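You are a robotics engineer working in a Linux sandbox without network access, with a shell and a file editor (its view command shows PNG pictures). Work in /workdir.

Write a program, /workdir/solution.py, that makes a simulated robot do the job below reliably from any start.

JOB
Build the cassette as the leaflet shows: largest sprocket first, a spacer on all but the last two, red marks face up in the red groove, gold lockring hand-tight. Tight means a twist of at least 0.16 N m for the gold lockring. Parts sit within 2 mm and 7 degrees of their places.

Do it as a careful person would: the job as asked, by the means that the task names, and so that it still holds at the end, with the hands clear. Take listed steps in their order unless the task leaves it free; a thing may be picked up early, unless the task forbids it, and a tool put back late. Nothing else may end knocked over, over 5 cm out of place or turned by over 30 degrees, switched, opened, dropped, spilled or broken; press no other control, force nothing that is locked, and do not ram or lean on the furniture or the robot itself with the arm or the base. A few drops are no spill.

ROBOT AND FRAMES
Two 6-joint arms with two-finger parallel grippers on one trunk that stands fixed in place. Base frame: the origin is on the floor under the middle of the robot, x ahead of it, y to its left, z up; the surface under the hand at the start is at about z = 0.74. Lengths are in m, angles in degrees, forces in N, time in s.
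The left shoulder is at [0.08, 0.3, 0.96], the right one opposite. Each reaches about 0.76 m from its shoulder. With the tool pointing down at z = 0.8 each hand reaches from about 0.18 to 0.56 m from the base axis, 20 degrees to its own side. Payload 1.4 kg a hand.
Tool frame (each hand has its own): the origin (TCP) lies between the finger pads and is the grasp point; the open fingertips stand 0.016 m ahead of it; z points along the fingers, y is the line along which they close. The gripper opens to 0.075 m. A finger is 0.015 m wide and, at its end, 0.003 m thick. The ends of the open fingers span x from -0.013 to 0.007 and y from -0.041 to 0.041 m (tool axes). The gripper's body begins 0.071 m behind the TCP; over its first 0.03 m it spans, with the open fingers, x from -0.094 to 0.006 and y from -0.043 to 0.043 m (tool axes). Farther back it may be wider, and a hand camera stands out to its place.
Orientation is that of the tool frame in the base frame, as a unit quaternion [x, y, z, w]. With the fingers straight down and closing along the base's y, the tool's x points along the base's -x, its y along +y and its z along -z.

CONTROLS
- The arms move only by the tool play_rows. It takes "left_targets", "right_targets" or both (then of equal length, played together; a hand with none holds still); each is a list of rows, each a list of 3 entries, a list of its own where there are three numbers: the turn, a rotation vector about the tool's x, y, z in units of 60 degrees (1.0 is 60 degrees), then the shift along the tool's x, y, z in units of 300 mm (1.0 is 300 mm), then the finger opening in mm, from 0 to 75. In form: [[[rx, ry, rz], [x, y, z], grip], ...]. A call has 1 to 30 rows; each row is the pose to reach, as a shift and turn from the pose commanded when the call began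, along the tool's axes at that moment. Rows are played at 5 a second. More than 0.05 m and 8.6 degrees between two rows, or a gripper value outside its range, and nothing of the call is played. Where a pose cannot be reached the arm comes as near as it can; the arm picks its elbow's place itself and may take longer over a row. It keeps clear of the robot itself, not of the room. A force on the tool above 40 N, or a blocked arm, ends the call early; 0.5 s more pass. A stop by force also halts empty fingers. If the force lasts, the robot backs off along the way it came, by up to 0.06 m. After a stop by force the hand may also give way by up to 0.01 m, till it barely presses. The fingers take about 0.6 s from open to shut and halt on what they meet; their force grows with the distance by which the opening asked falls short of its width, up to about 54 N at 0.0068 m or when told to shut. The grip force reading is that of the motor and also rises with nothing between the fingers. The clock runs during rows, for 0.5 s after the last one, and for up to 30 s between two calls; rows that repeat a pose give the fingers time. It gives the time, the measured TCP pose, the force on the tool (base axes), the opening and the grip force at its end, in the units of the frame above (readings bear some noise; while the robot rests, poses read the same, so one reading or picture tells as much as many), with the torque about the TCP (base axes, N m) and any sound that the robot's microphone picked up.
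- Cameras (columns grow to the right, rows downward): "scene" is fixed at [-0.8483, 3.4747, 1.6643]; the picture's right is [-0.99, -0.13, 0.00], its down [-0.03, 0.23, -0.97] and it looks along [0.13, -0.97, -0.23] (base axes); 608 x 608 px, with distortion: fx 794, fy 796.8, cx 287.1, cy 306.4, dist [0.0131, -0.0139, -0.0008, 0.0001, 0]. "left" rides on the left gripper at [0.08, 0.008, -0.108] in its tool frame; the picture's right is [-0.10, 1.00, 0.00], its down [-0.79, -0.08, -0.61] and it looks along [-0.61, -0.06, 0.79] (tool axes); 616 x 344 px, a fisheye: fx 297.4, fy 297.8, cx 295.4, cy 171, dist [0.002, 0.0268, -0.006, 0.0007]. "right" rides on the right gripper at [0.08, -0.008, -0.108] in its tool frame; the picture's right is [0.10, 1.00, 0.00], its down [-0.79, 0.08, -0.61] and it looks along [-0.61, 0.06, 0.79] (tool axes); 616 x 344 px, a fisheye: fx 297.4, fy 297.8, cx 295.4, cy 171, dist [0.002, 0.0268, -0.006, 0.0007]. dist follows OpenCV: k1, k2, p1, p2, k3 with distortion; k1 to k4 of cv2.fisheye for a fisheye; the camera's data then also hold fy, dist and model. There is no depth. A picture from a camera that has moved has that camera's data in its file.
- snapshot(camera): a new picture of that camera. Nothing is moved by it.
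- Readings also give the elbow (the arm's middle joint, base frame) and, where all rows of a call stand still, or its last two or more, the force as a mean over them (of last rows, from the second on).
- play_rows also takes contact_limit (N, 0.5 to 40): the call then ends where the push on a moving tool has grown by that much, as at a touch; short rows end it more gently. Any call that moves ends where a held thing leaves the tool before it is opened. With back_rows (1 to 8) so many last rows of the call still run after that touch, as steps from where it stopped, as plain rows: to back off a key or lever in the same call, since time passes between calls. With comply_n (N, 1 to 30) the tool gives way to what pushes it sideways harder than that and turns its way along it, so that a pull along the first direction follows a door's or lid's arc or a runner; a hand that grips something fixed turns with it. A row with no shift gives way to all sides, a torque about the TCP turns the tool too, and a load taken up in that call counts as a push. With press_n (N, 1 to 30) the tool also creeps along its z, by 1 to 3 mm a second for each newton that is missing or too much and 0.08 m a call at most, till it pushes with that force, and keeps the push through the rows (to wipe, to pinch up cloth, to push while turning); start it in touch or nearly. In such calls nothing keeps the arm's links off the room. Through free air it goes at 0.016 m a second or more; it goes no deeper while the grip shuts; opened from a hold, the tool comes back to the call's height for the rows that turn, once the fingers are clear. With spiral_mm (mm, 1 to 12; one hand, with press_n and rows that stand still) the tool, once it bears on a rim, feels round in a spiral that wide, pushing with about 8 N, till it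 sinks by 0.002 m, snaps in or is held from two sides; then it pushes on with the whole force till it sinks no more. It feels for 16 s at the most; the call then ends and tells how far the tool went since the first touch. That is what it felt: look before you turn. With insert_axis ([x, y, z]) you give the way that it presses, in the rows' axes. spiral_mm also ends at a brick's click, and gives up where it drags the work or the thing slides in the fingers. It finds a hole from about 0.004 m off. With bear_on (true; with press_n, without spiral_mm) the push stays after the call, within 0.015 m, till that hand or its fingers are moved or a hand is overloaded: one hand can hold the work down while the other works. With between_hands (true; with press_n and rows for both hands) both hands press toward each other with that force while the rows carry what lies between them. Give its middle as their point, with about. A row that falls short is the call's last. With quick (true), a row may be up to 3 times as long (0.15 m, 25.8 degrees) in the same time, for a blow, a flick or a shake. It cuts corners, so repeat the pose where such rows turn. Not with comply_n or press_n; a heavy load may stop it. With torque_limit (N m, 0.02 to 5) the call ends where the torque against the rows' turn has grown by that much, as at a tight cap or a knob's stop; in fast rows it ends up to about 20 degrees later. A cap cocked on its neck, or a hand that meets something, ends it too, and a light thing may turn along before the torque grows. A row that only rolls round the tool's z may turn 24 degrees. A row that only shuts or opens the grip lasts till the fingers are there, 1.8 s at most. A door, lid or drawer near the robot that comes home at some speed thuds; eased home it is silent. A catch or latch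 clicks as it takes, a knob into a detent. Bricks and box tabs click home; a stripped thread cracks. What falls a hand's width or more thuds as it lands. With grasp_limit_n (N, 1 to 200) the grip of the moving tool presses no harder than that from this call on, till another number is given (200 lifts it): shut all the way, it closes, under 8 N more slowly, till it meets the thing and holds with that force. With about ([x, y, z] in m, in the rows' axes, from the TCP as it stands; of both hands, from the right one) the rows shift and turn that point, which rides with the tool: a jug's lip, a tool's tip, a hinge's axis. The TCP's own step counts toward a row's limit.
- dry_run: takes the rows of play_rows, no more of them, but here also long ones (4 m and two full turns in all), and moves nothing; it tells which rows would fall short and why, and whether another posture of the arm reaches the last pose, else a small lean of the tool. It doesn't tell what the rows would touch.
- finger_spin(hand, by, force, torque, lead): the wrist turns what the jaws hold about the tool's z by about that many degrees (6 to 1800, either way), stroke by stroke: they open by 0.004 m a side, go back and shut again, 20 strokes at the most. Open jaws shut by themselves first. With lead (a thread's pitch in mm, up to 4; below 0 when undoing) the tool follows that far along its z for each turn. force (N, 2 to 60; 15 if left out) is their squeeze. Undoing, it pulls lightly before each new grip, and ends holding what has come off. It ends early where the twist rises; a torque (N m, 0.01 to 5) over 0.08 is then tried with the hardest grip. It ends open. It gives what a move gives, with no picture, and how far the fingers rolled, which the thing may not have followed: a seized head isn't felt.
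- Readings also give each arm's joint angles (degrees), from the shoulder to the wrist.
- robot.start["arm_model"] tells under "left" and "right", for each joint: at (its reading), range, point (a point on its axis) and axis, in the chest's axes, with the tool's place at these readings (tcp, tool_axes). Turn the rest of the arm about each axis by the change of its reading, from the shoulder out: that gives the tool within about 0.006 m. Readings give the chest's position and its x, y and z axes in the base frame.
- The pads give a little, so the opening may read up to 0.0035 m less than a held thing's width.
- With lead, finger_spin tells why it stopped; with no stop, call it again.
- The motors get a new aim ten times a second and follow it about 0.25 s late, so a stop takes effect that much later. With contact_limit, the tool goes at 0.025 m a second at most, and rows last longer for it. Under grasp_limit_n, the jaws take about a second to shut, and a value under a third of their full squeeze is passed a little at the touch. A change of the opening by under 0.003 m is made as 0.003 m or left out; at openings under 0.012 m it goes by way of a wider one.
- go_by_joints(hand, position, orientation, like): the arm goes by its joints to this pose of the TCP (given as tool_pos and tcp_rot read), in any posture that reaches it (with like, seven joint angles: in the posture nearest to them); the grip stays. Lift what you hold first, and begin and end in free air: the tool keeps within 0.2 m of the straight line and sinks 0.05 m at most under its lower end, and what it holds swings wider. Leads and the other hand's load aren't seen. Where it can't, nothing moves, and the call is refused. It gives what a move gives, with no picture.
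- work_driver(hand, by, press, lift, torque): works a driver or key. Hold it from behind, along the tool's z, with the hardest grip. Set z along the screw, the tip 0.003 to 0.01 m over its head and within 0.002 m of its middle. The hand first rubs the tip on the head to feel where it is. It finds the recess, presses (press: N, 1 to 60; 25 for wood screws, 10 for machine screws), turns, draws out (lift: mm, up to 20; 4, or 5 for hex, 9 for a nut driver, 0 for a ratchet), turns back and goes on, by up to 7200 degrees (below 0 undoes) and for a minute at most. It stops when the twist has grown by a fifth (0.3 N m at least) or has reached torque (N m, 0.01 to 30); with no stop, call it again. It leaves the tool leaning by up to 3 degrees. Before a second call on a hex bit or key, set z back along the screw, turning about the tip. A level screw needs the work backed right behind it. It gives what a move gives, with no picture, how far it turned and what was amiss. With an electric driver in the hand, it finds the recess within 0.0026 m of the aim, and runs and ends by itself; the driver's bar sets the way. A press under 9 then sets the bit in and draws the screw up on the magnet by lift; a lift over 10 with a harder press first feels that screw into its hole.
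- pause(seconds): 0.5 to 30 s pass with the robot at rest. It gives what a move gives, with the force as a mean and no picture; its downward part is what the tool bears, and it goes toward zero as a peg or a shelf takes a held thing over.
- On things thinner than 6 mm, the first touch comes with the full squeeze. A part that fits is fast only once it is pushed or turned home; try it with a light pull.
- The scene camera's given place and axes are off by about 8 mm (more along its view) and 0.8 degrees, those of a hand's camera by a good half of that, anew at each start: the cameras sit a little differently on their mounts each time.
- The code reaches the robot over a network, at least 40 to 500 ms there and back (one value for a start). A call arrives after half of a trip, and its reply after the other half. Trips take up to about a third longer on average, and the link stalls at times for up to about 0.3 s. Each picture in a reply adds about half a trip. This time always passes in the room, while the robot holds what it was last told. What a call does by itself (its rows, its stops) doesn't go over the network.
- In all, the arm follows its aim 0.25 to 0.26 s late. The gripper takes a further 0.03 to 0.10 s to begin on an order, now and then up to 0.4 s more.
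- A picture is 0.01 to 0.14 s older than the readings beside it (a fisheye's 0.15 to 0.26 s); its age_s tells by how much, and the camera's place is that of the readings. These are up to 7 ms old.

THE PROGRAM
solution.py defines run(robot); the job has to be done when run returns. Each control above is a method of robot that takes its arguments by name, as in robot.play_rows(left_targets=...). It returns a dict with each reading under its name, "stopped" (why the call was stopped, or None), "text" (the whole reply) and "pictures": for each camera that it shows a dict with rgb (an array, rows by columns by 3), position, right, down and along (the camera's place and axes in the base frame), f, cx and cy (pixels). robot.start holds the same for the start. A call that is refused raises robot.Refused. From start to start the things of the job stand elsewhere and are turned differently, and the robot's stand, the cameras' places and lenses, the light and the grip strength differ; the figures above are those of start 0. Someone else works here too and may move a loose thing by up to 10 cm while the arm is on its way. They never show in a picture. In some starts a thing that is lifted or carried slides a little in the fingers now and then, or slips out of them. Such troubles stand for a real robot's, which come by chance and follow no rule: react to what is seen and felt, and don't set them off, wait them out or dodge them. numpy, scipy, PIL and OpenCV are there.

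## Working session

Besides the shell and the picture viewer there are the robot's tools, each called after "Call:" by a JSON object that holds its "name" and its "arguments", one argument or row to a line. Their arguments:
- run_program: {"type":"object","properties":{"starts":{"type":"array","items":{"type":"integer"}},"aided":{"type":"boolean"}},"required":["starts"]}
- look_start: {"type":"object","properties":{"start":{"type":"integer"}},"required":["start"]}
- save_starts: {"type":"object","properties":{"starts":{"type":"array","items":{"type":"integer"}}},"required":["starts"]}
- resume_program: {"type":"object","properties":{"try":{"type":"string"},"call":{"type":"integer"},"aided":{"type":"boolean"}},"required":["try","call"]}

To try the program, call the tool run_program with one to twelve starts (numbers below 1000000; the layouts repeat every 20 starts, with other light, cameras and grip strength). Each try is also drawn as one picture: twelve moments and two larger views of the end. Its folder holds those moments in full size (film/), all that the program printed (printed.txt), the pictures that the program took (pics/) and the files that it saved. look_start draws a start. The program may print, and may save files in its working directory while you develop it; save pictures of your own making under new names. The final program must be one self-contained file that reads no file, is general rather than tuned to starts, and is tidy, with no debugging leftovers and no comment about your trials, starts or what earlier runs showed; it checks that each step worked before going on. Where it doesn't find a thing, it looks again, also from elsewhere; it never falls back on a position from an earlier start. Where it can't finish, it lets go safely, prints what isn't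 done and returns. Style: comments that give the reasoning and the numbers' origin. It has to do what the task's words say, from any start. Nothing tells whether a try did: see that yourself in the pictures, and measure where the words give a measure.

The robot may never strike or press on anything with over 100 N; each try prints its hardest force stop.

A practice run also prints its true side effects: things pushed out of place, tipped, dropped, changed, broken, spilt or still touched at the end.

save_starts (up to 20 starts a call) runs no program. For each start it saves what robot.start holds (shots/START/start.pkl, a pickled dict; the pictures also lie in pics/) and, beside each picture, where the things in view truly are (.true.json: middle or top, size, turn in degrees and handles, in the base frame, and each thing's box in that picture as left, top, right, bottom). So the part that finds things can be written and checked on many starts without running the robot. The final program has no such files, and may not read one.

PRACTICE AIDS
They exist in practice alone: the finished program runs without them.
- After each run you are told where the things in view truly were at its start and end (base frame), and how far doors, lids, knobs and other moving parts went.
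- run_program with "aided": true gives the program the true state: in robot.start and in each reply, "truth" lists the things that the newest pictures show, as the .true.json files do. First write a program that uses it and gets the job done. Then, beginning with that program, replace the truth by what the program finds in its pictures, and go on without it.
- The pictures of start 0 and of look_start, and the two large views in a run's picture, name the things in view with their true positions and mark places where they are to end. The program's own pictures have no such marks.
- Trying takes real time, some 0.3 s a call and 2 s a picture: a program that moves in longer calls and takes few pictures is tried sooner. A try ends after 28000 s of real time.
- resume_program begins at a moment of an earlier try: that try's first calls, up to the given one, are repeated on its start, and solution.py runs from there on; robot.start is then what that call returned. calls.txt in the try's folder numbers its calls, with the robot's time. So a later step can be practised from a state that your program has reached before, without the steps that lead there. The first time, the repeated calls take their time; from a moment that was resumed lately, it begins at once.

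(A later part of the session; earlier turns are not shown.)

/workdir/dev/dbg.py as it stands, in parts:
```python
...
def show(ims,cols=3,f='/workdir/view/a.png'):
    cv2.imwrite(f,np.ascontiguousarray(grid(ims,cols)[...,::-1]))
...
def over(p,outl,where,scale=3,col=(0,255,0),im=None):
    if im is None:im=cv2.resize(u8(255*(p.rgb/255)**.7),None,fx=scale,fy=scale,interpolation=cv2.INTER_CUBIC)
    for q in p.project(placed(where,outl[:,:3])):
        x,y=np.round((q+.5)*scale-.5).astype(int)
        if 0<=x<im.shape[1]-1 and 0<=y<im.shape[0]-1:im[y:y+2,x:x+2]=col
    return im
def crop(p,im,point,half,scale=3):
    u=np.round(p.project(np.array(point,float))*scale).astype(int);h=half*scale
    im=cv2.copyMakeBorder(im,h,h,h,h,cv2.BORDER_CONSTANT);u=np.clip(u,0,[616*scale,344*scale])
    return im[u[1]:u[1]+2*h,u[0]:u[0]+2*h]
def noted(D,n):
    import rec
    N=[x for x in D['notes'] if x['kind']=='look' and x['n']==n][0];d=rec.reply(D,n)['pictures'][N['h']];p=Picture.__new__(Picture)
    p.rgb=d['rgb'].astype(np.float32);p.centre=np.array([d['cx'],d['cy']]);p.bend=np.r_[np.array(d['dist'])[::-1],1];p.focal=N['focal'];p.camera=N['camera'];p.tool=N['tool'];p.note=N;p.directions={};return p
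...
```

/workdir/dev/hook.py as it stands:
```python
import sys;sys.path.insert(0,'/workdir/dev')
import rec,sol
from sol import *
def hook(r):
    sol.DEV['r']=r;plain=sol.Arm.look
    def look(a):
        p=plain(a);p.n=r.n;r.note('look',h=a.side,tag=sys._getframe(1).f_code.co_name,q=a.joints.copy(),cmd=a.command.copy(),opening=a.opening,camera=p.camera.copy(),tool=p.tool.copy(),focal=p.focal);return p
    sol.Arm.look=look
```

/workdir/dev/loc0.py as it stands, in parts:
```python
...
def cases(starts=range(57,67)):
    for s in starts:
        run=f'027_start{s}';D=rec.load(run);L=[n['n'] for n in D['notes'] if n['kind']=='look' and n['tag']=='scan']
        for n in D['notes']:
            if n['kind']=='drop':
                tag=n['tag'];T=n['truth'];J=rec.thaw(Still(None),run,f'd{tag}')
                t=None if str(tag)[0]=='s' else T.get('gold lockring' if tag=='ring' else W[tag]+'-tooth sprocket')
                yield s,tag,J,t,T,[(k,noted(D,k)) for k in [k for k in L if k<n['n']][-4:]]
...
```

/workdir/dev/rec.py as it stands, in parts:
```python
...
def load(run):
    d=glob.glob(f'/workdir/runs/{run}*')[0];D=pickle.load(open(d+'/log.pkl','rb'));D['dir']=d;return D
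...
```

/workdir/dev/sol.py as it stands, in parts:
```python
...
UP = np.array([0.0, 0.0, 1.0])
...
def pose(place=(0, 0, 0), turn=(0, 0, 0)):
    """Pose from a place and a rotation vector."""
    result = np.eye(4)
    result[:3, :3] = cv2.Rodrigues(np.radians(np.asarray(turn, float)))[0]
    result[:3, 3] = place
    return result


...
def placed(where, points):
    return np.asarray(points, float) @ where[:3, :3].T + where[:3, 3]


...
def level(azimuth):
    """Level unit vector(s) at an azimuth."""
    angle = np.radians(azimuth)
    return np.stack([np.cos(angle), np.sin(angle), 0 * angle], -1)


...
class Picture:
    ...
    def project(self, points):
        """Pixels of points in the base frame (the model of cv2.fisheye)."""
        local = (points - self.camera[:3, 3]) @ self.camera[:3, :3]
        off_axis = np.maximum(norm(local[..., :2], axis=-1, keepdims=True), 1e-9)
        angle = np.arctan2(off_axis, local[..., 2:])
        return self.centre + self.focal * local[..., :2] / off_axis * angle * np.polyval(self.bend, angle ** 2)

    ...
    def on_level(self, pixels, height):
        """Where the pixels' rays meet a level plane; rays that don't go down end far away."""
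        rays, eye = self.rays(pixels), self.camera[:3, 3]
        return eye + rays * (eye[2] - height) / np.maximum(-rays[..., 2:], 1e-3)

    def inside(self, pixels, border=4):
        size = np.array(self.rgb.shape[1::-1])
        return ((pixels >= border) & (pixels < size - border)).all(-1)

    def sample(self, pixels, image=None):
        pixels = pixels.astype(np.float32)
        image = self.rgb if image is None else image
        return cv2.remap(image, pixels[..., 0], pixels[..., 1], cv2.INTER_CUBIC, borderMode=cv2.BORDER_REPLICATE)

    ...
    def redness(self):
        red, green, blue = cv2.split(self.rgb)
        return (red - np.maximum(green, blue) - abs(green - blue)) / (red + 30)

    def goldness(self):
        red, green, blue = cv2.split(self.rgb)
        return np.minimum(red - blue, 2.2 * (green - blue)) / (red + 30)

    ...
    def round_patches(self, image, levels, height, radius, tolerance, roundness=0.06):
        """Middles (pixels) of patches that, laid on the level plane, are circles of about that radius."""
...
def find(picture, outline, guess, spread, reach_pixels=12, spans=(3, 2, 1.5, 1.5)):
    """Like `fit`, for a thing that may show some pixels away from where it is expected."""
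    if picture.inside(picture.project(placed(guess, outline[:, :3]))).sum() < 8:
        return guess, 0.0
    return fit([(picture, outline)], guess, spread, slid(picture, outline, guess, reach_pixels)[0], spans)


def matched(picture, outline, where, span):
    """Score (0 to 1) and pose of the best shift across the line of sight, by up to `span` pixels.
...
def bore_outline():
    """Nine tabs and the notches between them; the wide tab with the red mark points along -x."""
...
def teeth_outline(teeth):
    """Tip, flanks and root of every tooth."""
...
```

```bash
cd /workdir; ls dev runs; cat dev/rec.py; cat dev/sol_batch.py; cat dev/sol_drops.py; cat solution.py
```

```text
dev:
__pycache__
cal1.py
dbg.py
design.py
fake.py
fake2.py
fake3.py
fake4.py
fing.py
fit0.py
fits.py
held.py
hook.py
kin.py
lay.py
lg.sh
lib0.py
loc0.py
loc1.py
map0.py
map1.py
map2.py
montage.py
near.py
probe2.py
rec.py
replay.py
see.py
sol.py
sol_batch.py
sol_drops.py
stiff.py
t_common.py
vis.py

runs:
002_start1
003_start3
004_start3
005_start3
006_start13
007_start13
007_start5
008_start13
008_start5
009_start20
009_start21
009_start22
009_start23
009_start24
009_start25
009_start26
009_start27
010_start22
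010_start23
010_start26
011_start22
011_start23
012_start23
013_start23
014_start23
015_start20
015_start21
015_start22
015_start23
016_start20
017_start20
018_start20
019_start28
019_start29
019_start30
019_start40
020_start28
020_start30
020_start33
020_start40
021_start28
022_start28
022_start30
022_start33
022_start40
023_start30
024_start41
024_start42
024_start43
024_start44
025_start45
025_start46
025_start47
025_start48
025_start49
025_start50
025_start51
025_start52
025_start53
025_start54
025_start55
025_start56
026_start13
027_start57
027_start58
027_start59
027_start60
027_start61
027_start62
027_start63
027_start64
027_start65
027_start66
028_start63
029_start63
"""Dev harness: records every call (pictures are in the try's pics folder)."""
import sys,pickle,os,threading,time,traceback,glob,json
import numpy as np,cv2
cv2.setNumThreads(0)
np.set_printoptions(suppress=True,linewidth=220,precision=2)
def watchdog(sec,rec=None):
    def bark():
        print('WATCHDOG',flush=True)
        if rec:rec.save()
        os._exit(3)
    t=threading.Timer(sec,bark);t.daemon=True;t.start();return t
def strip(r):
    r=dict(r);r['pictures']={c:{k:v for k,v in p.items() if k!='rgb'} for c,p in r.get('pictures',{}).items()};return r
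class Rec:
    def __init__(s,robot,base=0):
        s.robot=robot;s.start=robot.start;s.Refused=robot.Refused;s.log=[('start',{},strip(robot.start))];s.base=base;s.truth={};s.notes=[];s.out=open('log.txt','w');s.t0=time.time()
    def __getattr__(s,name):
        if name.startswith('__'):raise AttributeError(name)
        f=getattr(s.robot,name)
        def g(**kw):
            r=f(**kw);s.log.append((name,kw,strip(r)));s.last=r
            if 'truth' in r and name=='snapshot':s.truth={t['name']+('' if t['name']!='cassette spacer' else str(i)):t for i,t in enumerate(r['truth'])}
            for k in r:
                if not any(w in k for w in('joint','elbow','tool_pos','tcp_rot','opening','force','torque','chest','time','text','taken','truth','pictures','stopped','arm_model')):s.say('NEWKEY',k,str(r[k])[:150])
            if r.get('stopped'):s.say('STOPPED',r['stopped'],r['text'].split(chr(10))[0][:200])
            return r
        return g
    @property
    def n(s):return s.base+len(s.log)-1
    def say(s,*a):print(f'[{s.n}]',*a,file=s.out,flush=True)
    def note(s,kind,**kw):s.notes.append(dict(kind=kind,n=s.n,**kw))
    def save(s):pickle.dump(dict(log=s.log,notes=s.notes,base=s.base),open('log.pkl','wb'))
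def main(robot,fn,limit=900,base=0):
    rec=Rec(robot,base);w=watchdog(limit,rec)
    try:fn(rec)
    except Exception:
        rec.say(traceback.format_exc());print(traceback.format_exc()[-200:])
    finally:
        w.cancel();rec.save();print('calls',rec.n,'real',round(time.time()-rec.t0),'cpu',round(time.process_time()))
def load(run):
    d=glob.glob(f'/workdir/runs/{run}*')[0];D=pickle.load(open(d+'/log.pkl','rb'));D['dir']=d;return D
def reply(D,n):
    i=n-D['base'];r=dict(D['log'][i][2]);r['pictures']={c:dict(p) for c,p in r['pictures'].items()}
    if 'files' not in D:
        fs=sorted(glob.glob(D['dir']+'/pics/*.png'),key=lambda f:int(os.path.basename(f).split('_')[0]));sn=[k for k,e in enumerate(D['log']) if e[0]=='snapshot']
        D['files']=dict(zip(sn,fs[len(fs)-len(sn):]))
    for c,p in r['pictures'].items():
        p['rgb']=cv2.imread(D['files'][i] if i else f"{D['dir']}/pics/000_{c}.png")[...,::-1].copy()
    return r
def freeze(r,obj,tag):
    """pickle obj (without the robot / picture pixels) into the notes"""
    import io
    class Pk(pickle.Pickler):
        def persistent_id(s,o):
            if o is r:return 'robot'
            if isinstance(o,np.ndarray) and o.size>100000:return 'big'
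    b=io.BytesIO();Pk(b).dump(obj);r.note('state',tag=tag,data=b.getvalue());r.say('STATE',tag)
def thaw(r,run,tag):
    import io
    D=load(run);n=[n for n in D['notes'] if n['kind']=='state' and n['tag']==tag][-1]
    class Up(pickle.Unpickler):
        def persistent_load(s,p):return r if p=='robot' else None
    if hasattr(r,'base'):r.base=n['n']
    return Up(io.BytesIO(n['data'])).load()
import sys;sys.path.insert(0,'/workdir/dev')
from hook import *
import traceback
def step(r,J,tag,fn):
    try:fn()
    except Trouble as t:
        say('TROUBLE',tag,t);print('TROUBLE',r.n,tag,t);rec.freeze(r,J,f't{tag}')
        if any(a.grip<40 and a.opening>.7 for a in J.arms.values()):raise
        J.room.load=dict(left=None,right=None)
        for a in J.arms.values():J.park(a)
        J.expect_anywhere()
        for a in J.arms.values():
            for p,_ in zip(J.views(a),range(4)):pass
            J.park(a)
        say('WHERE',[(k[:10],v['centre'],v.get('yaw'),v.get('tilt')) for k,v in r.truth.items() if 'centre' in v]);J.furnish()
    rec.freeze(r,J,tag)
def job(r):
    hook(r);J=Job(r);J.calibrate();rec.freeze(r,J,'survey')
    J.fetch_board();step(r,J,'ready',J.turn_smallest)
    for n in RACKED:
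        a=J.nearer(J.board.marks[n]);step(r,J,n,lambda:J.add_racked(n))
        if n!=14:step(r,J,f's{n}',lambda:J.add_spacer(a))
    step(r,J,12,J.add_smallest);step(r,J,'ring',J.add_lockring)
    if J.pulled>25:J.shift_board(J.pulled-10)
def run(robot):rec.main(robot,job,7500)
import sys;sys.path.insert(0,'/workdir/dev')
from hook import *
import traceback
def drop(r,J,a,part,rng,tag):
    J.room.load[a.side]=part.spheres();J.furnish();o=J.other(a);o.grip=0;J.park(o)
    goal=reach(a,J.over_hub(part,25),2);path=[a.joints]+(J.room.route(a,goal,(12,18,0)) or J.room.route(a,goal,(12,18,-40)))
    W=np.vstack([np.linspace(p,q,int(norm(q-p)/2)+2)[1:] for p,q in zip(path,path[1:])]);k=int(rng.uniform(0,.9)*len(W))
    if k:a.follow(list(W[:k+1:4]),25,rest=1)
    a.set_grip(min(a.opening+8,75));say('DROP',tag,k,len(W),a.true()[:3,3]);J.room.load[a.side]=None
    a.grip=0 if a.grip<20 else a.grip;J.park(a);a.grip=0
    for b in(a,o):
        for y in(225,110):J.scan(b,(-60,y*b.outward))
        J.park(b)
    r.note('drop',tag=tag,truth=dict(r.truth));rec.freeze(r,J,f'd{tag}')
def job(r):
    hook(r);J=Job(r);J.calibrate();rec.freeze(r,J,'survey');rng=np.random.default_rng(int(abs(J.arms['left'].offset[1])*1e4))
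    J.fetch_board();J.turn_smallest()
    D=set(rng.choice([32,24,18,14],2,False))|set(rng.choice([28,21,16],2,False));S=set(rng.choice([32,28,24,21,18,16],3,False))
    def do(tag,pick,dropped):
        try:
            a,part=pick()
            if dropped:drop(r,J,a,part,rng,tag)
            else:J.put_on(a,part)
        except Trouble as t:
            say('TROUBLE',tag,t);print('TROUBLE',r.n,tag,str(t)[:70]);rec.freeze(r,J,f't{tag}')
            if any(a.grip<40 and a.opening>.7 and a.squeeze>20 for a in J.arms.values()):raise
            J.room.load=dict(left=None,right=None)
            for a in J.arms.values():J.park(a)
    for n in RACKED:
        a=J.nearer(J.board.marks[n]);do(n,lambda:J.pick_racked(n),n in D)
        if n!=14:do(f's{n}',lambda:(a,J.pick_spacer(a)),n in S)
    do(12,J.pick_smallest,True);do('ring',J.pick_lockring,True)
def run(robot):rec.main(robot,job,4000)
import sys;sys.path.insert(0,'/workdir/dev')
from hook import *
RUN,TAG,N='027_start63','d28',28
def job(r):
    hook(r);J=rec.thaw(r,RUN,TAG);part=sprocket(N)
    where=J.locate(part,np.array([580,-280,752.]));say('marked',part.marked)
    where=where if where[2,2]>0 else where@FLIP
    arm=J.nearer(placed(inverse(J.board.hub),where[:3,3]));m=(14.5+part.radius)/2;wide=part.radius+4.5
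    for dip,limit in((90,12),(83,12),(75,12),(75,200),(60,12),(45,12)):
        opts=[]
        for h in range(0,360,10):
            for s in(1,-1):
                g=moved(rim_grip(h,dip,.9,3),s*m*level(h+90));T=where@g;arm.grip=wide
                q,q2=reach(arm,T),reach(arm,moved(T,45*UP))
                if q is not None and q2 is not None:
                    box=J.room.boxes.pop('board');opts.append((float(J.room.clearance(arm,q)),h,s,g));J.room.boxes['board']=box
        say('TRY',dip,limit,len(opts),max(o[:3] for o in opts) if opts else None)
        if not opts or max(o[0] for o in opts)<2:continue
        g=max(opts,key=lambda o:o[0])[3]
        J.go(arm,moved(where@g,45*UP),15);p=arm.look();sc,w=J.sighted(p,part,where,14,1,60);note(p,part.plain,w)
        w=w@pose(turn=-(azimuth((inverse(where)@w)[:3,0])-wrapped(azimuth((inverse(where)@w)[:3,0]),360/N))*UP)
        say('above',round(sc,2),difference(w,where),w[:3,2]);where=w;T=where@g
        arm.slide(arm.led(moved(T,20*UP)));arm.lower_to(moved(T,7*UP),1.5);arm.slide(arm.led(moved(T,-4*UP)),speed=3)
        say('down',difference(arm.true(),T),arm.force);arm.look()
        arm.set_grip(0,grasp_limit_n=limit);say('gripped',arm.opening,arm.squeeze,difference(arm.true(),T));held=arm.true()
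        ok=arm.try_slide(moved(held,35*UP),speed=3);say('lifted',ok,arm.opening,arm.squeeze);p=arm.look()
        ok=ok and arm.opening>5
        if ok:
            exp=arm.true()@inverse(held)@where;sc,w=J.sighted(p,part,exp,14,3,90);note(p,part.plain,w);say('in hand',round(sc,2),difference(w,exp))
            if limit<100:
                arm.grip=.5;arm.set_grip(.5,grasp_limit_n=200);say('firm',arm.opening,arm.squeeze);arm.look()
            arm.try_slide(arm.led(moved(held,-2*UP)),speed=4)
        arm.set_grip(wide,grasp_limit_n=200);arm.slide(moved(T,45*UP))
        p=arm.look();sc,w=J.sighted(p,part,where,25,2,120);say('after',round(sc,2),difference(w,where));where=w
        print(dip,limit,ok)
def run(robot):rec.main(robot,job,1200)
```

```bash
cd /workdir; cat dev/fake2.py dev/fake3.py dev/fake4.py dev/lg.sh dev/see.py dev/hook.py | head -260; ls /tmp/*.py
```

```text
"""Fake robot with stubbed vision for offline checks: fake2.py LAYOUT"""
import sys,os;sys.path[:0]=['/workdir','/workdir/dev']
from fake import *;import sol,solution
from dbg import LAY,RACK
L=sys.argv[1] if len(sys.argv)>1 else 'C';H=np.r_[LAY[L],0.];B=[]
def init(s,A,P):
    s.hub=pose(H+(0,0,919));s.marks={t:np.array([x,y,z+20.7-919]) for t,(x,y,z) in RACK.items()};s.racks=list(s.marks.values());s.lockring=np.array([-145,-42,768-919.]);s.triangle=np.array([-40,0,-151.])
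    s.pegs=[np.array([x,y,-153.5]) for x,y in[(x,y) for x in(-155,-80,-5) for y in(122,-122)]+[(-145,42)]];B.append(s)
sol.Board.__init__=init;sol.Board.refind=lambda s,p:True;sol.Board.see_hub=lambda s,p:s.hub
sol.matched=lambda p,o,g,s:(1-abs(g[2,3]-767)/100,g);sol.find_mount=lambda *a:1;sol.find=lambda p,o,g,*a,**k:(g,1.);sol.fit=lambda v,g,*a,**k:(g,1.)
M12=[18.4];ts=sol.Job.turn_smallest
def ts2(s):ts(s)
sg=sol.Arm.try_slide
def sg2(a,*g,**k):
    if len(g)==12:M12[0]=-18.4
    return sg(a,*g,**k)
sol.Arm.try_slide=sg2
sol.Job.turn_smallest=ts2
sol.Picture.red_spots=lambda p:[(p.project(placed(B[0].hub,m)),np.zeros(3)) for m in list(B[0].marks.values())+[B[0].pegs[-1]+(M12[0],0,1.5)]]
F=Fake(13);rep=F.rep;W=dict(left=1.4,right=1.4)
def rep2():
    r=rep()
    for h in F.g:
        g=F.g[h];T=F.cmd[h]
        if g>1:W[h]=None
        elif W[h] is None:W[h]=(1.4 if T[2,3]>790 else 13) if abs(T[1,3]-H[1])>160 else 36
        r[h+'_opening']=((g+3 if 25<g<52 else g) if g>1 else W[h])/1000
    return r
F.rep=rep2
os.chdir('/tmp');solution.run(F)
import sys,os;sys.path[:0]=['/workdir','/workdir/dev']
from fake import *;import solution,rec,sol
F=Fake(8);D=rec.load(sys.argv[1]);F.start=dict(F.start,**{k:v for k,v in D['log'][0][2].items() if k!='pictures'})
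F.A={h:Arm(F,h) for h in F.A};J=rec.thaw(F,sys.argv[1],eval(sys.argv[2]));J=J[0] if isinstance(J,tuple) else J
for h,a in J.arms.items():F.A[h].joints=a.command.copy();F.cmd[h]=a.tool(a.command);F.g[h]=a.grip
sol.Board.refind=lambda s,p:True;sol.Board.see_hub=lambda s,p:s.hub
sol.find=lambda p,o,g,*a,**k:(g,1.);sol.fit=lambda v,g,*a,**k:(g,1.);B=J.board;H=B.hub[:3,3]
sol.Picture.red_spots=lambda p:[(p.project(placed(B.hub,m)),np.zeros(3)) for m in list(B.marks.values())+[B.pegs[-1]+(-18.4,0,1.5)]]
rep=F.rep;W={h:a.opening for h,a in J.arms.items()}
def rep2():
    r=rep()
    for h in F.g:
        g=F.g[h];T=F.cmd[h]
        if g>1:W[h]=None
        elif W[h] is None:W[h]=1.4 if abs(T[1,3]-H[1])>160 else 36
        r[h+'_opening']=((g+3 if 25<g<52 else g) if g>1 else W[h])/1000
    return r
F.rep=rep2
rec.Rec.truth={};os.chdir('/tmp');solution.run(F)
"""resume-script check with stubbed search: fake4.py RUN tag x,y,z"""
import sys,os;sys.path[:0]=['/workdir','/workdir/dev']
import sol,numpy as np
W4=sol.pose(eval(sys.argv[3]),eval(sys.argv[4]) if len(sys.argv)>4 else (0,0,0))
sol.jagged_rings=lambda *a:[W4];sol.Job.sighted=lambda s,p,part,w,*a:(1.,w)
exec(open('/workdir/dev/fake3.py').read())
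#!/bin/bash
# lg.sh RUN [from call] [to call] [grep]
grep '^\[[0-9]' /workdir/runs/$1/log.txt | awk -F'[][]' -v a=${2:-0} -v b=${3:-99999} '$2>=a && $2<=b' | grep -E "${4:-.}" | sed 's/array//g;s/  */ /g;s/\[ /[/g;s/\(\.[0-9][0-9]\)[0-9]*/\1/g' | cut -c1-${W:-170}
"""see.py run tag[,tag] [cols] [first:last] : contact sheet of noted pictures"""
import sys;sys.path.insert(0,'/workdir/dev')
from dbg import *;import rec
D=rec.load(sys.argv[1]);tags=sys.argv[2].split(',');ims=[]
N=[n for n in D['notes'] if n['kind']=='look' and (n['tag'] in tags or tags==['all'])]
if len(sys.argv)>4:N=eval('N['+sys.argv[4]+']')
for n in N:
    im=rec.reply(D,n['n'])['pictures'][n['h']]['rgb'];cv2.putText(im,f"{n['n']} {n['h']} {n['tag']}",(5,15),0,.5,(255,255,0),1);ims.append(im)
show(ims,int(sys.argv[3]) if len(sys.argv)>3 else 3)
import sys;sys.path.insert(0,'/workdir/dev')
import rec,sol
from sol import *
def hook(r):
    sol.DEV['r']=r;plain=sol.Arm.look
    def look(a):
        p=plain(a);p.n=r.n;r.note('look',h=a.side,tag=sys._getframe(1).f_code.co_name,q=a.joints.copy(),cmd=a.command.copy(),opening=a.opening,camera=p.camera.copy(),tool=p.tool.copy(),focal=p.focal);return p
    sol.Arm.look=look
/tmp/b.py
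/tmp/dbg1.py
/tmp/drops.py
/tmp/f3.py
/tmp/fake.py
/tmp/h.py
/tmp/k1.py
/tmp/m.py
/tmp/near2.py
/tmp/r.py
/tmp/st.py
/tmp/t.py
/tmp/t1.py
/tmp/t12.py
/tmp/t2.py
/tmp/v1.py
/tmp/v2.py
/tmp/v3.py
/tmp/v4.py
/tmp/v5.py
/tmp/v6.py
/tmp/v7.py
/tmp/z.py
```

```bash
cd /workdir; cat > /tmp/seated.py <<'E'
import re,glob,numpy as np
np.set_printoptions(suppress=True,linewidth=200,precision=2)
R={}
for f in sorted(glob.glob('/workdir/runs/02[57]*/log.txt')):
    for l in open(f):
        m=re.match(r'\[(\d+)\] SEATED (.*?) \[(.*?)\] ([\d.]+) (.*)',l)
        if m:R.setdefault(m[2],[]).append((np.array(m[3].split(),float),float(m[4]),f[14:25],m[1],m[5]))
for k,v in R.items():
    d=np.array([x[0] for x in v]);s=np.array([x[1] for x in v])
    print(k,len(v),'z',np.percentile(d[:,2],[0,10,50,90,100]),'xy',np.hypot(d[:,0],d[:,1]).max().round(1),'tilt',np.percentile(np.hypot(d[:,3],d[:,4]),[50,100]),'yaw',abs(d[:,5]).max(),'sup',np.percentile(s,[0,10,50]))
for k,v in R.items():
    for x in v:
        if abs(x[0][2])>4.5 or x[1]<.3:print(k,x)
E
python /tmp/seated.py | cut -c1-220 | head -50; grep -h TROUBLE runs/027*/log.txt | cut -c1-150; cat /tmp/fake.py | head -60; cmp /tmp/fake.py dev/fake.py
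```

```text
32-tooth sprocket 11 z [-1.25 -0.94 -0.29  1.16  2.63] xy 1.0 tilt [0.61 0.87] yaw 0.79 sup [0.72 0.73 0.76]
spacer 53 z [-2.43 -0.9   0.33  2.53 10.04] xy 3.6 tilt [1.81 3.91] yaw 0.0 sup [0.23 0.44 0.65]
28-tooth sprocket 11 z [0.03 0.37 0.79 1.47 1.82] xy 1.0 tilt [3.25 4.83] yaw 0.95 sup [0.45 0.48 0.61]
24-tooth sprocket 11 z [-1.49 -1.11 -0.51  1.16  5.06] xy 0.9 tilt [0.69 2.23] yaw 0.38 sup [0.55 0.55 0.67]
21-tooth sprocket 7 z [-2.3  -2.13 -0.51  0.37  0.53] xy 0.6 tilt [1.92 5.6 ] yaw 0.89 sup [0.5  0.51 0.62]
18-tooth sprocket 11 z [-1.84 -1.4  -0.39  0.81  1.06] xy 1.0 tilt [0.6  1.55] yaw 0.67 sup [0.53 0.59 0.65]
16-tooth sprocket 7 z [0.38 0.59 1.71 4.   4.73] xy 1.2 tilt [1.83 5.07] yaw 0.42 sup [0.57 0.58 0.62]
14-tooth sprocket 4 z [-1.41 -1.24 -0.46  0.09  0.17] xy 1.1 tilt [0.79 1.11] yaw 0.76 sup [0.55 0.64 0.87]
12-tooth sprocket 1 z [-4.42 -4.42 -4.42 -4.42 -4.42] xy 1.1 tilt [0.53 0.53] yaw 0.78 sup [0.98 0.98 0.98]
spacer (array([ 3.55, -0.2 ,  1.44, -0.73,  0.03, -0.  ]), 0.26, '027_start58', '160', "[('cassette spa', [0.0, 0.0, -34.0], -82.0, 0)]")
spacer (array([ 2.62,  0.53, -1.65,  0.61, -0.51, -0.  ]), 0.23, '027_start58', '202', "[('cassette spa', [0.0, 0.0, -31.0], -99.0, 0)]")
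spacer (array([ 2.23,  1.11, -0.17,  1.2 , -0.54, -0.  ]), 0.23, '027_start61', '117', "[('cassette spa', [0.0, 0.0, -34.0], -97.0, 0)]")
spacer (array([-1.81,  1.86,  6.63, -2.36,  0.26,  0.  ]), 0.42, '027_start63', '190', "[('cassette spa', [0.0, 0.0, -34.0], -98.0, 0)]")
spacer (array([-0.69,  1.57, 10.04,  2.  , -0.83,  0.  ]), 0.41, '027_start65', '113', "[('cassette spa', [0.0, 0.0, -34.0], -97.0, 0)]")
24-tooth sprocket (array([ 0.14, -0.41,  5.06,  1.79,  0.17, -0.32]), 0.69, '027_start64', '236', "[('twenty-four-', [0.0, 0.0, -30.0], 90.0, 3)]")
16-tooth sprocket (array([-0.21, -0.2 ,  4.73,  1.83, -0.1 ,  0.4 ]), 0.62, '027_start64', '366', "[('sixteen-toot', [0.0, 0.0, -23.0], 90.0, 2)]")
[237] TROUBLE s24 the spacer isn't in the fingers
[306] TROUBLE s18 a peg isn't where it was
[360] TROUBLE 14 the left hand was stopped: stopped in row 8 (left hand): the held thing left the tool; the commanded pose is now the measured one
[141] TROUBLE s28 a peg isn't where it was
[153] TROUBLE 24 the left hand was stopped on its way: stopped in row 22 (left hand): the held thing left the tool; the commanded pose is now the meas
[210] TROUBLE s21 a peg isn't where it was
[282] TROUBLE s16 a peg isn't where it was
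[136] TROUBLE s32 a peg isn't where it was
[210] TROUBLE s24 a peg isn't where it was
[279] TROUBLE s18 a peg isn't where it was
[164] TROUBLE 24 the left hand was stopped: stopped in row 2 (left hand): the force on the tool passed its limit at 42 N (the readings are from after 
[138] TROUBLE s32 the left hand was stopped: stopped in row 14 (left hand): the held thing left the tool; the commanded pose is now the measured one
[210] TROUBLE s24 a peg isn't where it was
[226] TROUBLE 21 the right hand can't reach [463. -25. 906.]
import sys,pickle,numpy as np,json
sys.path.insert(0,'/workdir');sys.path.insert(0,'/workdir/dev')
import os;os.chdir('/tmp')
class F:
    start=pickle.load(open('/workdir/shots/13/start.pkl','rb'))
    start['truth']=json.load(open('/workdir/shots/13/pics/000_right.true.json'))['things']
    def play_rows(s,**k): return s.start
    def snapshot(s,**k): return s.start
import solution
solution.run(F())
/tmp/fake.py dev/fake.py differ: byte 1, line 1
```

```bash
cd /workdir; cat dev/dbg.py dev/fits.py dev/loc1.py; cat dev/fake.py; dev/lg.sh 029_start63
```

```text
import sys,pickle,numpy as np,cv2
sys.path.insert(0,'/workdir/dev')
import sol
from sol import *
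np.set_printoptions(suppress=True,linewidth=220,precision=2)
class Still:
    def __init__(s,start):s.start=start
def grid(ims,cols):
    h=max(i.shape[0] for i in ims);w=max(i.shape[1] for i in ims)
    M=np.zeros(((len(ims)+cols-1)//cols*h,cols*w,3),np.uint8)
    for k,i in enumerate(ims):M[k//cols*h:k//cols*h+i.shape[0],k%cols*w:k%cols*w+i.shape[1]]=i
    return M
def show(ims,cols=3,f='/workdir/view/a.png'):
    cv2.imwrite(f,np.ascontiguousarray(grid(ims,cols)[...,::-1]))
def u8(a):return np.ascontiguousarray(np.clip(a,0,255).astype(np.uint8))
def ring(im,uv,col,r=6):cv2.circle(im,tuple(int(round(v)) for v in uv),r,col,1)
def load8(s):
    D=pickle.load(open(f'/workdir/runs/008_start{s}/log.pkl','rb'));R=Still(D['start']);A={h:Arm(R,h) for h in('left','right')};P=[]
    for e in D['log']:
        A[e['h']].read(e['read']);p=Picture(A[e['h']],e['pic']);p.tag=e['tag'];p.cmd=e['q'][A[e['h']].real];P.append(p)
    return A,P
LAY=dict(A=(601,20),B=(501,20),C=(551,-30),D=(501,-30))
def lay(s):
    s%=20
    return 'A' if s in(0,4) else 'B' if s in(1,5,8) else 'C' if s in(2,6,9,11) else 'D'
RACK={32:(35,245,822),24:(-35,245,806),18:(-100,244,795),14:(-160,243,787),28:(15,-245,814),21:(-65,-245,800),16:(-140,-247,791)}
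def over(p,outl,where,scale=3,col=(0,255,0),im=None):
    if im is None:im=cv2.resize(u8(255*(p.rgb/255)**.7),None,fx=scale,fy=scale,interpolation=cv2.INTER_CUBIC)
    for q in p.project(placed(where,outl[:,:3])):
        x,y=np.round((q+.5)*scale-.5).astype(int)
        if 0<=x<im.shape[1]-1 and 0<=y<im.shape[0]-1:im[y:y+2,x:x+2]=col
    return im
def crop(p,im,point,half,scale=3):
    u=np.round(p.project(np.array(point,float))*scale).astype(int);h=half*scale
    im=cv2.copyMakeBorder(im,h,h,h,h,cv2.BORDER_CONSTANT);u=np.clip(u,0,[616*scale,344*scale])
    return im[u[1]:u[1]+2*h,u[0]:u[0]+2*h]
def noted(D,n):
    import rec
    N=[x for x in D['notes'] if x['kind']=='look' and x['n']==n][0];d=rec.reply(D,n)['pictures'][N['h']];p=Picture.__new__(Picture)
    p.rgb=d['rgb'].astype(np.float32);p.centre=np.array([d['cx'],d['cy']]);p.bend=np.r_[np.array(d['dist'])[::-1],1];p.focal=N['focal'];p.camera=N['camera'];p.tool=N['tool'];p.note=N;p.directions={};return p
def rect(p,where,half,sc,g=.8):
    t=np.arange(-half,half,1/sc);X,Y=np.meshgrid(t,-t);return u8(255*(np.clip(p.sample(p.project(placed(where,np.stack([X,Y,0*X],-1)))),0,255)/255)**g)
"""fits.py run calls(py expr) [half] [cols] : overlays of noted fits"""
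import sys;sys.path.insert(0,'/workdir/dev')
from dbg import *;import rec
ims=[];A=sys.argv[1:];half=int(A.pop(0));cols=int(A.pop(0));sc=max(2,round(230/half))
while A:
    D=rec.load(A.pop(0));F={n['pic']:n for n in D['notes'] if n['kind']=='fit'}
    for n in eval(A.pop(0)):
        p=noted(D,n)
        if n in F:W=F[n]['where'];im=over(p,F[n]['outline'],W,sc)
        else:W=p.tool@pose((0,0,20));im=over(p,np.zeros((0,10)),W,sc)
        im=crop(p,im,W[:3,3],half,sc).copy();cv2.putText(im,str(n),(5,15),0,.6,(255,255,0),1);ims.append(im)
show(ims,cols)
from loc0 import *
rng=np.random.default_rng(0)
def spot(J,p,teeth):
    floor=J.board.hub@pose((0,0,-HUB_ABOVE_PEGS-PEG_HEIGHT));out=teeth_outline(teeth);R=[]
    for w in jagged_rings(p,pitch_radius(teeth),floor,(-225,-350),(115,350)):
        G=[w@pose(rng.normal(size=3)*(0,0,4),rng.normal(size=3)*(3,3,0))@pose(turn=rng.uniform(0,360)*UP) for _ in range(60)]
        sc,w=hunt(p,out,G,8,(5,5,8,5,5,5));R.append((sc-max(0,matched(p,out,w@pose(turn=180/teeth*UP),0)[0]),w))
    k=int(np.argmax([r[0] for r in R]));return k,*R[k]
for s,tag,J,t,T,P in cases(eval(sys.argv[1])):
    if t is None or tag=='ring':continue
    c=1000*np.array(t['centre']);o=[];t0=time.time()
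    for k,p in P:
        Q=c+pitch_radius(tag)*level(np.arange(0,360,15));vis=(p.inside(p.project(Q))&~hidden(p,Q,p.tool,0)).mean()
        if vis<.3 and k%3:o.append('-');continue
        i,sc,w=spot(J,p,tag);o.append(f"v{vis:.1f} #{i} {sc:.2f} d{norm(w[:3,3]-c):.0f} t{np.degrees(np.arccos(abs(w[2,2]))):.0f}")
    print(s,tag,'tilt',min(t['tilt'],180-t['tilt']),' | '.join(o),round(time.time()-t0),flush=True)
"""Kinematic stand-in robot for offline checks of loops and row limits."""
import sys,pickle,json,os,numpy as np
sys.path[:0]=['/workdir','/workdir/dev']
from sol import *
class Fake:
    class Refused(Exception):pass
    def __init__(s,n=13):
        s.start=pickle.load(open(f'/workdir/shots/{n}/start.pkl','rb'));s.A={h:Arm(s,h) for h in('left','right')};s.cmd={h:a.tool(a.joints) for h,a in s.A.items()};s.g=dict(left=75,right=75)
    def rep(s):
        s.start['text']=''
        r=dict(s.start);r['pictures']={}
        for h,a in s.A.items():
            q=np.zeros(7);q[a.real]=a.joints;r[h+'_joint angles']=q.round(1).tolist();r[h+'_tool_pos']=(a.tool(a.joints)[:3,3]/1000).round(4).tolist();r[h+'_opening']=s.g[h]/1000
        return r
    def put(s,h,T):
        q=s.A[h].solve(T,margin=-3);assert q is not None,'unreachable';s.A[h].joints=q;s.cmd[h]=T
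    def play_rows(s,**k):
        for h in s.A:
            rows=k.get(h+'_targets');T0=s.cmd[h]
            if rows:
                assert len(rows)<=30
                for r,t,g in rows:
                    T=T0@pose(np.array(t)*300,np.array(r)*60);d=difference(T,s.cmd[h]);assert norm(d[:3])<=50 and norm(d[3:])<=8.6,d;s.put(h,T);s.g[h]=g
        return s.rep()
    def go_by_joints(s,hand,position,orientation,like=None):
        T=pose(np.array(position)*1000,Rotation.from_quat(orientation).as_rotvec(degrees=True));s.put(hand,T);return s.rep()
    def dry_run(s,**k):return dict(text='ok',pictures={},stopped=None)
    def pause(s,**k):return s.rep()
    def snapshot(s,camera):
        a=s.A[camera];p=dict(s.start['pictures'][camera]);C=a.tool(a.joints)@a.given_mount;p.update(position=C[:3,3]/1000,right=C[:3,0],down=C[:3,1],along=C[:3,2]);return dict(pictures={camera:p},stopped=None,text='')
if __name__=='__main__':
    os.chdir('/tmp');import solution;solution.run(Fake(int(sys.argv[1]) if len(sys.argv)>1 else 13))
[136] scan [-13.52 40.87 78.72 43.51 59.51 84.67] 0 0 269
[138] spotted 0.7 [[-0.01 0. 1. ]
[139] scan [-12.17 52.09 70.19 29.65 65.65 89.26] 1 0 216
[141] close 0.84 [[-0.01 0. 1. ]
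[141] mark at 20.0 0.1
[141] marked True
[141] TRY 90 12 12 (0.97, 110, -1)
[141] TRY 83 12 17 (21.37, 130, -1)
[143] above 0.7 [0.51 -0.38 0.53 0.12 0.12 0.1 ] [-0.01 0. 1. ]
[147] down [-0.26 0.08 1.75 -0.07 0.12 0.19] [-2.5 0.1 3.3]
[149] gripped 40.7 13.4 [1.75 -1.23 2.4 -0.06 -0.45 0.04]
[150] STOPPED stopped in row 7 (right hand): the held thing left the tool; the commanded pose is now the measured one time: 357.4
[150] lifted False 14.4 0.1
[155] after 0.7 [1.16 1.6 0.2 -0.06 -0.1 0.25]
[155] TRY 75 12 26 (26.89, 190, -1)
[157] above 0.75 [0.03 2.2 0.83 -0.1 0.31 -0.02] [-0. 0.01 1. ]
[161] down [-0.27 0.03 1.06 0.15 -0.07 0.12] [-0.1 0.1 2.8]
[163] gripped 40.7 14.5 [2.11 0.66 1.04 0.36 -0.57 0.08]
[164] STOPPED stopped in row 14 (right hand): the held thing left the tool; the commanded pose is now the measured one time: 382.5
[164] lifted False 25.9 0.0
[169] after 0.73 [-0.62 1.62 0.27 -0.1 -0.05 -1.39]
[169] TRY 75 200 25 (22.43, 190, -1)
[171] above 0.71 [-0.29 0.62 -0.29 -0.01 0.06 0.09] [-0. 0.01 1. ]
[176] down [0.43 0.26 1.34 -0.16 -0.25 0.15] [0.6 0.2 4.2]
[178] gripped 40.30 54.5 [1.14 0.97 0.98 0.18 -0.47 0.1 ]
[179] lifted True 40.30 54.0
[180] in hand 0.7 [0.34 1.45 -0.62 0.39 -0.43 -0.32]
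[184] after 0.72 [-0.01 0.36 0.22 -0.02 -0.02 -0.34]
[184] TRY 60 12 30 (43.48, 230, -1)
[186] above 0.73 [-0.39 0.98 0.45 0.23 -0.22 0.01] [-0.01 0. 1. ]
[191] down [0.46 0.84 0.4 0.08 0.23 0.04] [-1.6 -0.2 2. ]
[193] STOPPED stopped in row 6 (right hand): the held thing left the tool; the commanded pose is now the measured one time: 433.8
[193] gripped 24.1 0.6 [1.85 -0.36 1.36 0.34 -0.05 -0.34]
[195] lifted True 6.7 33.0
[196] in hand 0.22 [5.68 -1.61 -6.79 3.72 -5.7 3.47]
[197] firm 6.7 33.0
[202] after 0.27 [7.44 -0.9 -3.35 -2.81 5.05 3.43]
[202] TRY 45 12 28 (43.89, 230, -1)
[204] above 0.25 [-0.34 -3.45 2.62 0.34 2.24 0.24] [0.12 0.05 0.99]
[207] down [0.04 -0.75 1.61 0.14 -0.08 -0.21] [0.5 -0.5 1.6]
[209] gripped 7.0 12.9 [0.83 -2.27 -2.82 0.07 -0.12 -0.03]
[210] lifted True 7.0 12.8
[211] in hand 0.08 [7.22 -2.9 3.71 -8.45 2.24 -5.98]
[212] firm 7.0 13.3
[217] after 0.23 [9.96 -2.1 -0.45 -0.59 -1.28 -1.31]
```

```bash
cd /workdir; cat dev/loc0.py; cat > /tmp/rg.py <<'E'
import sys;sys.path.insert(0,'/workdir/dev')
from loc0 import *
ims=[]
for s,tag,J,t,T,P in cases(range(57,67)):
    if tag!='ring' or t is None:continue
    c=1000*np.array(t['centre']);best=max(P,key=lambda kp:kp[1].inside(kp[1].project(c),25)*(1000-norm(kp[1].camera[:3,3]-c)))[1]
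    g=best.round_patches(best.goldness(),(.4,.5,.6),c[2]+3,19.8,.3,.1)
    print(s,c.round(),t['tilt'],len(g),round(norm(best.camera[:3,3]-c)))
    if g:c=best.on_level(g[0],c[2]+3)
    im=crop(best,over(best,np.zeros((0,10)),np.eye(4),4),c,36,4).copy();cv2.putText(im,f"{s} {t['tilt']}",(5,15),0,.6,(255,255,0),1);ims.append(im)
show(ims,5)
E
timeout 200 python /tmp/rg.py
```

```text
import sys;sys.path.insert(0,'/workdir/dev')
from dbg import *;import rec,time
W={32:'thirty-two',28:'twenty-eight',24:'twenty-four',21:'twenty-one',18:'eighteen',16:'sixteen',14:'fourteen',12:'twelve'}
def cases(starts=range(57,67)):
    for s in starts:
        run=f'027_start{s}';D=rec.load(run);L=[n['n'] for n in D['notes'] if n['kind']=='look' and n['tag']=='scan']
        for n in D['notes']:
            if n['kind']=='drop':
                tag=n['tag'];T=n['truth'];J=rec.thaw(Still(None),run,f'd{tag}')
                t=None if str(tag)[0]=='s' else T.get('gold lockring' if tag=='ring' else W[tag]+'-tooth sprocket')
                yield s,tag,J,t,T,[(k,noted(D,k)) for k in [k for k in L if k<n['n']][-4:]]
def toothiness(p,sig=2.5,c=3):
    a,d=(cv2.Sobel(p.rgb,-1,*o,scale=1/8) for o in((1,0),(0,1)))
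    e=(a*a+d*d).sum(2)+c*c*4
    xx,yy,xy=(cv2.GaussianBlur(v.sum(2)/e,(0,0),sig) for v in(a*a,d*d,a*d))
    return (xx+yy)/2-np.sqrt((xx-yy)**2/4+xy**2)
if __name__=='__main__':
    ims=[]
    for s,tag,J,t,T,P in cases([59,63]):
        if t is None or tag not in(32,14,21):continue
        c=1000*np.array(t['centre']);k,p=min(P,key=lambda kp:norm(kp[1].project(c)-(300,100)))
        ims+=[u8(p.rgb),u8(np.dstack([toothiness(p)*700]*3))];cv2.putText(ims[-2],f'{s} {tag} {k}',(5,15),0,.5,(255,255,0),1)
    show(ims,4)
57 [367. -49. 764.] 3 0 305
58 [397. -10. 764.] 31 0 324
59 [ 431. -111.  760.] 174 1 225
60 [422.   6. 758.] 0 0 245
61 [459. 129. 760.] 173 1 224
62 [405. -44. 758.] 180 0 317
63 [ 447. -122.  758.] 0 1 225
64 [414.  43. 758.] 180 0 333
```

View /workdir/view/a.png

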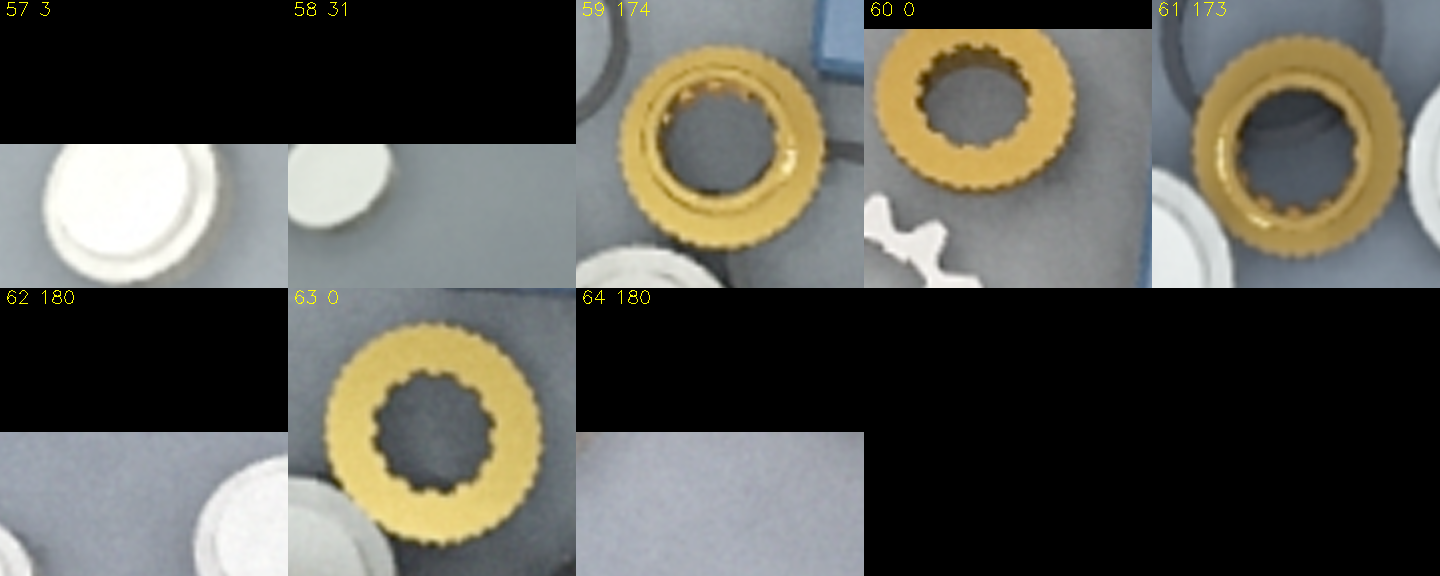

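```bash
cd /workdir
mkdir -p dev/old9; cp src/*.py dev/old9/; cp dev/sol.py dev/old9/sol.py; cat > /tmp/seat2.py <<'E'
import sys;sys.path.insert(0,'/workdir/dev')
from dbg import *;import rec,glob,os
R={}
for d in sorted(glob.glob('/workdir/runs/02[57]*')):
    D=rec.load(os.path.basename(d));L=[n for n in D['notes'] if n['kind']=='look'];F={n['pic']:n for n in D['notes'] if n['kind']=='fit'}
    for i,n in enumerate(L):
        if n['tag']!='put_on' or n['n'] not in F:continue
        w=[m for m in L[:i] if m['tag']=='watch'][-1];f=F[n['n']];W=f['where'];N=len(f['outline']);teeth=0 if N==96 else (N-len(bore_outline()))//4
        o=[]
        for k in (n['n'],w['n']):
            p=noted(D,k)
            if teeth:
                T=teeth_outline(teeth);g,s=find(p,T,W,(1,1,8,3,3,3),6);m=matched(p,T,g,0)[0]-max(0,matched(p,T,g@pose(turn=180/teeth*UP),0)[0])
                mk=p.sample(p.project(placed(g,(-19.3,0,0)))[None,None],p.redness()).item();o+=[s,m,mk]
            else:
                sh=[np.median(p.sample(p.project(placed(W,r*level(np.arange(0,360,10))))[None])[0].mean(1)) for r in(19.3,22.8)]
                g,s=find(p,f['outline'],W,(1,1,8,3,3,.01),6);o+=[s,sh[0]/sh[1],sh[0]]
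        R.setdefault(teeth,[]).append(o)
for t,v in R.items():
    v=np.array(v);print(t,len(v),'present min',v[:,:3].min(0),'max',v[:,:3].max(0),'absent min',v[:,3:].min(0),'max',v[:,3:].max(0))
E
timeout 280 python /tmp/seat2.py; grep -h '\] down' runs/02[57]*/log.txt | awk '{print $6}' | sort -n | tail -12 | tr '\n' ' '; grep -h '\] down' runs/02[57]*/log.txt | awk '$6-$5>0{print $3,$5,$6}' | sort | uniq | head -20
```

```text
32 11 present min [0.99 0.72 0.39] max [1.   0.86 0.48] absent min [ 0.04 -0.02 -0.  ] max [0.17 0.01 0.4 ]
0 53 present min [ 0.26  0.16 23.15] max [ 0.78  0.78 71.06] absent min [ 0.18  0.28 34.05] max [  0.71   1.   253.1 ]
28 11 present min [0.47 0.12 0.36] max [1.   0.84 0.47] absent min [ 0.09 -0.02 -0.09] max [0.36 0.06 0.37]
24 11 present min [0.6  0.32 0.37] max [1.   0.88 0.46] absent min [ 0.15 -0.08 -0.07] max [0.3  0.08 0.34]
21 7 present min [0.61 0.36 0.39] max [0.99 0.87 0.45] absent min [ 0.18 -0.04 -0.08] max [0.31 0.04 0.4 ]
18 11 present min [0.76 0.27 0.36] max [1.   0.86 0.44] absent min [ 0.12 -0.02 -0.13] max [0.31 0.08 0.44]
16 7 present min [0.59 0.36 0.33] max [0.88 0.69 0.46] absent min [ 0.19 -0.02 -0.03] max [0.44 0.35 0.41]
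14 4 present min [0.62 0.3  0.36] max [0.89 0.6  0.44] absent min [ 0.14 -0.02  0.32] max [0.38 0.35 0.39]
12 1 present min [0.96 0.6  0.41] max [0.96 0.6  0.41] absent min [0.27 0.21 0.06] max [0.27 0.21 0.06]
-10.0 -10.0 -10.0 -8.7 -8.7 -8.7 -8.7 -5.3999999999999995 -5.199999999999999 -5.199999999999999 -5.199999999999999 2.0 -16.8 -27.200000000000003 -15.200000000000003
-19.4 -35.0 -25.0
-25.0 -27.200000000000003 -25.200000000000003
-5.8 -8.0 2.0
```

```bash
cd /workdir; sed -i "s#02\[57\]\*#025*#; s#R.setdefault(teeth,\[\]).append(o)#R.setdefault(teeth,[]).append(o);(not teeth or o[0]<.8) and print(d[-2:],n['n'],teeth,np.array(o))#" /tmp/seat2.py; timeout 280 python /tmp/seat2.py | head -70
```

```text
46 162 0 [  0.68   0.25  37.85   0.28   0.75 125.17]
46 196 28 [ 0.55  0.36  0.36  0.29  0.01 -0.09]
46 222 0 [  0.65   0.25  56.21   0.3    0.67 160.79]
46 246 24 [ 0.75  0.54  0.38  0.3  -0.06 -0.07]
47 124 0 [  0.66   0.26  39.73   0.34   0.79 126.09]
47 149 28 [0.65 0.44 0.45 0.32 0.   0.32]
47 177 0 [  0.7    0.2   40.     0.33   0.57 137.04]
47 223 0 [  0.7    0.29  57.51   0.24   0.68 140.42]
47 247 21 [ 0.64  0.36  0.39  0.25  0.   -0.08]
47 273 0 [  0.67   0.28  55.9    0.27   0.81 205.81]
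47 328 0 [  0.71   0.32  62.59   0.19   0.86 171.72]
47 353 16 [0.72 0.47 0.44 0.25 0.18 0.4 ]
47 383 0 [  0.78   0.26  59.     0.31   1.   253.1 ]
50 126 0 [  0.55   0.26  40.98   0.46   0.71 100.96]
50 154 28 [0.67 0.46 0.41 0.33 0.02 0.05]
50 179 0 [  0.72   0.18  28.25   0.33   0.59 120.13]
50 226 0 [  0.7    0.26  50.36   0.27   0.65 129.1 ]
50 260 21 [ 0.71  0.4   0.42  0.3  -0.04  0.09]
50 287 0 [  0.65   0.27  47.7    0.32   0.72 150.54]
50 341 0 [  0.72   0.29  54.71   0.3    0.85 177.03]
50 370 16 [0.78 0.5  0.41 0.22 0.18 0.4 ]
50 393 0 [  0.67   0.26  45.91   0.23   0.95 213.28]
52 123 0 [  0.57   0.26  43.35   0.26   0.8  142.49]
52 147 28 [0.68 0.45 0.47 0.31 0.01 0.27]
52 174 0 [  0.76   0.21  35.     0.26   0.64 123.69]
52 223 0 [  0.68   0.27  59.84   0.28   0.73 153.96]
52 247 21 [ 0.69  0.41  0.45  0.31 -0.03  0.23]
52 273 0 [  0.64   0.26  47.52   0.36   0.78 188.04]
52 325 0 [  0.65   0.29  65.83   0.18   0.89 197.5 ]
52 373 0 [  0.73   0.26  52.46   0.25   0.98 246.18]
53 119 0 [  0.68   0.27  65.54   0.41   0.73 158.2 ]
53 143 28 [0.61 0.39 0.41 0.32 0.02 0.09]
55 126 0 [  0.71   0.23  38.23   0.38   0.7  115.95]
55 154 28 [0.76 0.47 0.45 0.36 0.03 0.35]
55 181 0 [  0.67   0.18  32.99   0.33   0.62 139.6 ]
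55 231 0 [  0.73   0.26  56.2    0.27   0.67 137.53]
55 255 21 [0.61 0.36 0.44 0.19 0.03 0.17]
55 282 0 [  0.59   0.3   59.44   0.28   0.85 198.96]
55 338 0 [  0.69   0.31  65.46   0.25   0.9  199.15]
56 135 0 [ 0.61  0.22 34.97  0.34  0.65 90.8 ]
56 159 28 [0.7  0.45 0.44 0.31 0.02 0.1 ]
56 185 0 [  0.58   0.16  28.94   0.27   0.55 124.31]
56 232 0 [  0.7    0.24  45.04   0.22   0.68 124.99]
56 255 21 [ 0.64  0.38  0.42  0.29 -0.02  0.04]
56 278 0 [  0.59   0.29  55.21   0.38   0.74 170.58]
56 325 0 [  0.66   0.3   63.78   0.28   0.87 177.69]
56 349 16 [0.59 0.41 0.39 0.19 0.12 0.25]
56 372 0 [  0.71   0.27  56.74   0.28   1.   250.77]
32 8 present min [0.99 0.72 0.39] max [1.   0.86 0.48] absent min [ 0.07 -0.02  0.01] max [0.17 0.01 0.4 ]
0 32 present min [ 0.55  0.16 28.25] max [ 0.78  0.32 65.83] absent min [ 0.18  0.55 90.8 ] max [  0.46   1.   253.1 ]
28 7 present min [0.55 0.36 0.36] max [0.76 0.47 0.47] absent min [ 0.29  0.   -0.09] max [0.36 0.03 0.35]
24 6 present min [0.75 0.53 0.38] max [0.95 0.59 0.46] absent min [ 0.19 -0.08 -0.07] max [ 0.3  -0.02  0.34]
21 5 present min [0.61 0.36 0.39] max [0.71 0.41 0.45] absent min [ 0.19 -0.04 -0.08] max [0.31 0.03 0.23]
18 5 present min [0.82 0.57 0.36] max [0.92 0.61 0.44] absent min [ 0.24 -0.01 -0.13] max [0.29 0.   0.19]
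16 4 present min [0.59 0.41 0.39] max [0.81 0.51 0.46] absent min [0.19 0.12 0.25] max [0.27 0.21 0.41]
14 3 present min [0.8  0.59 0.36] max [0.89 0.6  0.44] absent min [0.32 0.31 0.32] max [0.38 0.35 0.39]
12 1 present min [0.96 0.6  0.41] max [0.96 0.6  0.41] absent min [0.27 0.21 0.06] max [0.27 0.21 0.06]
```

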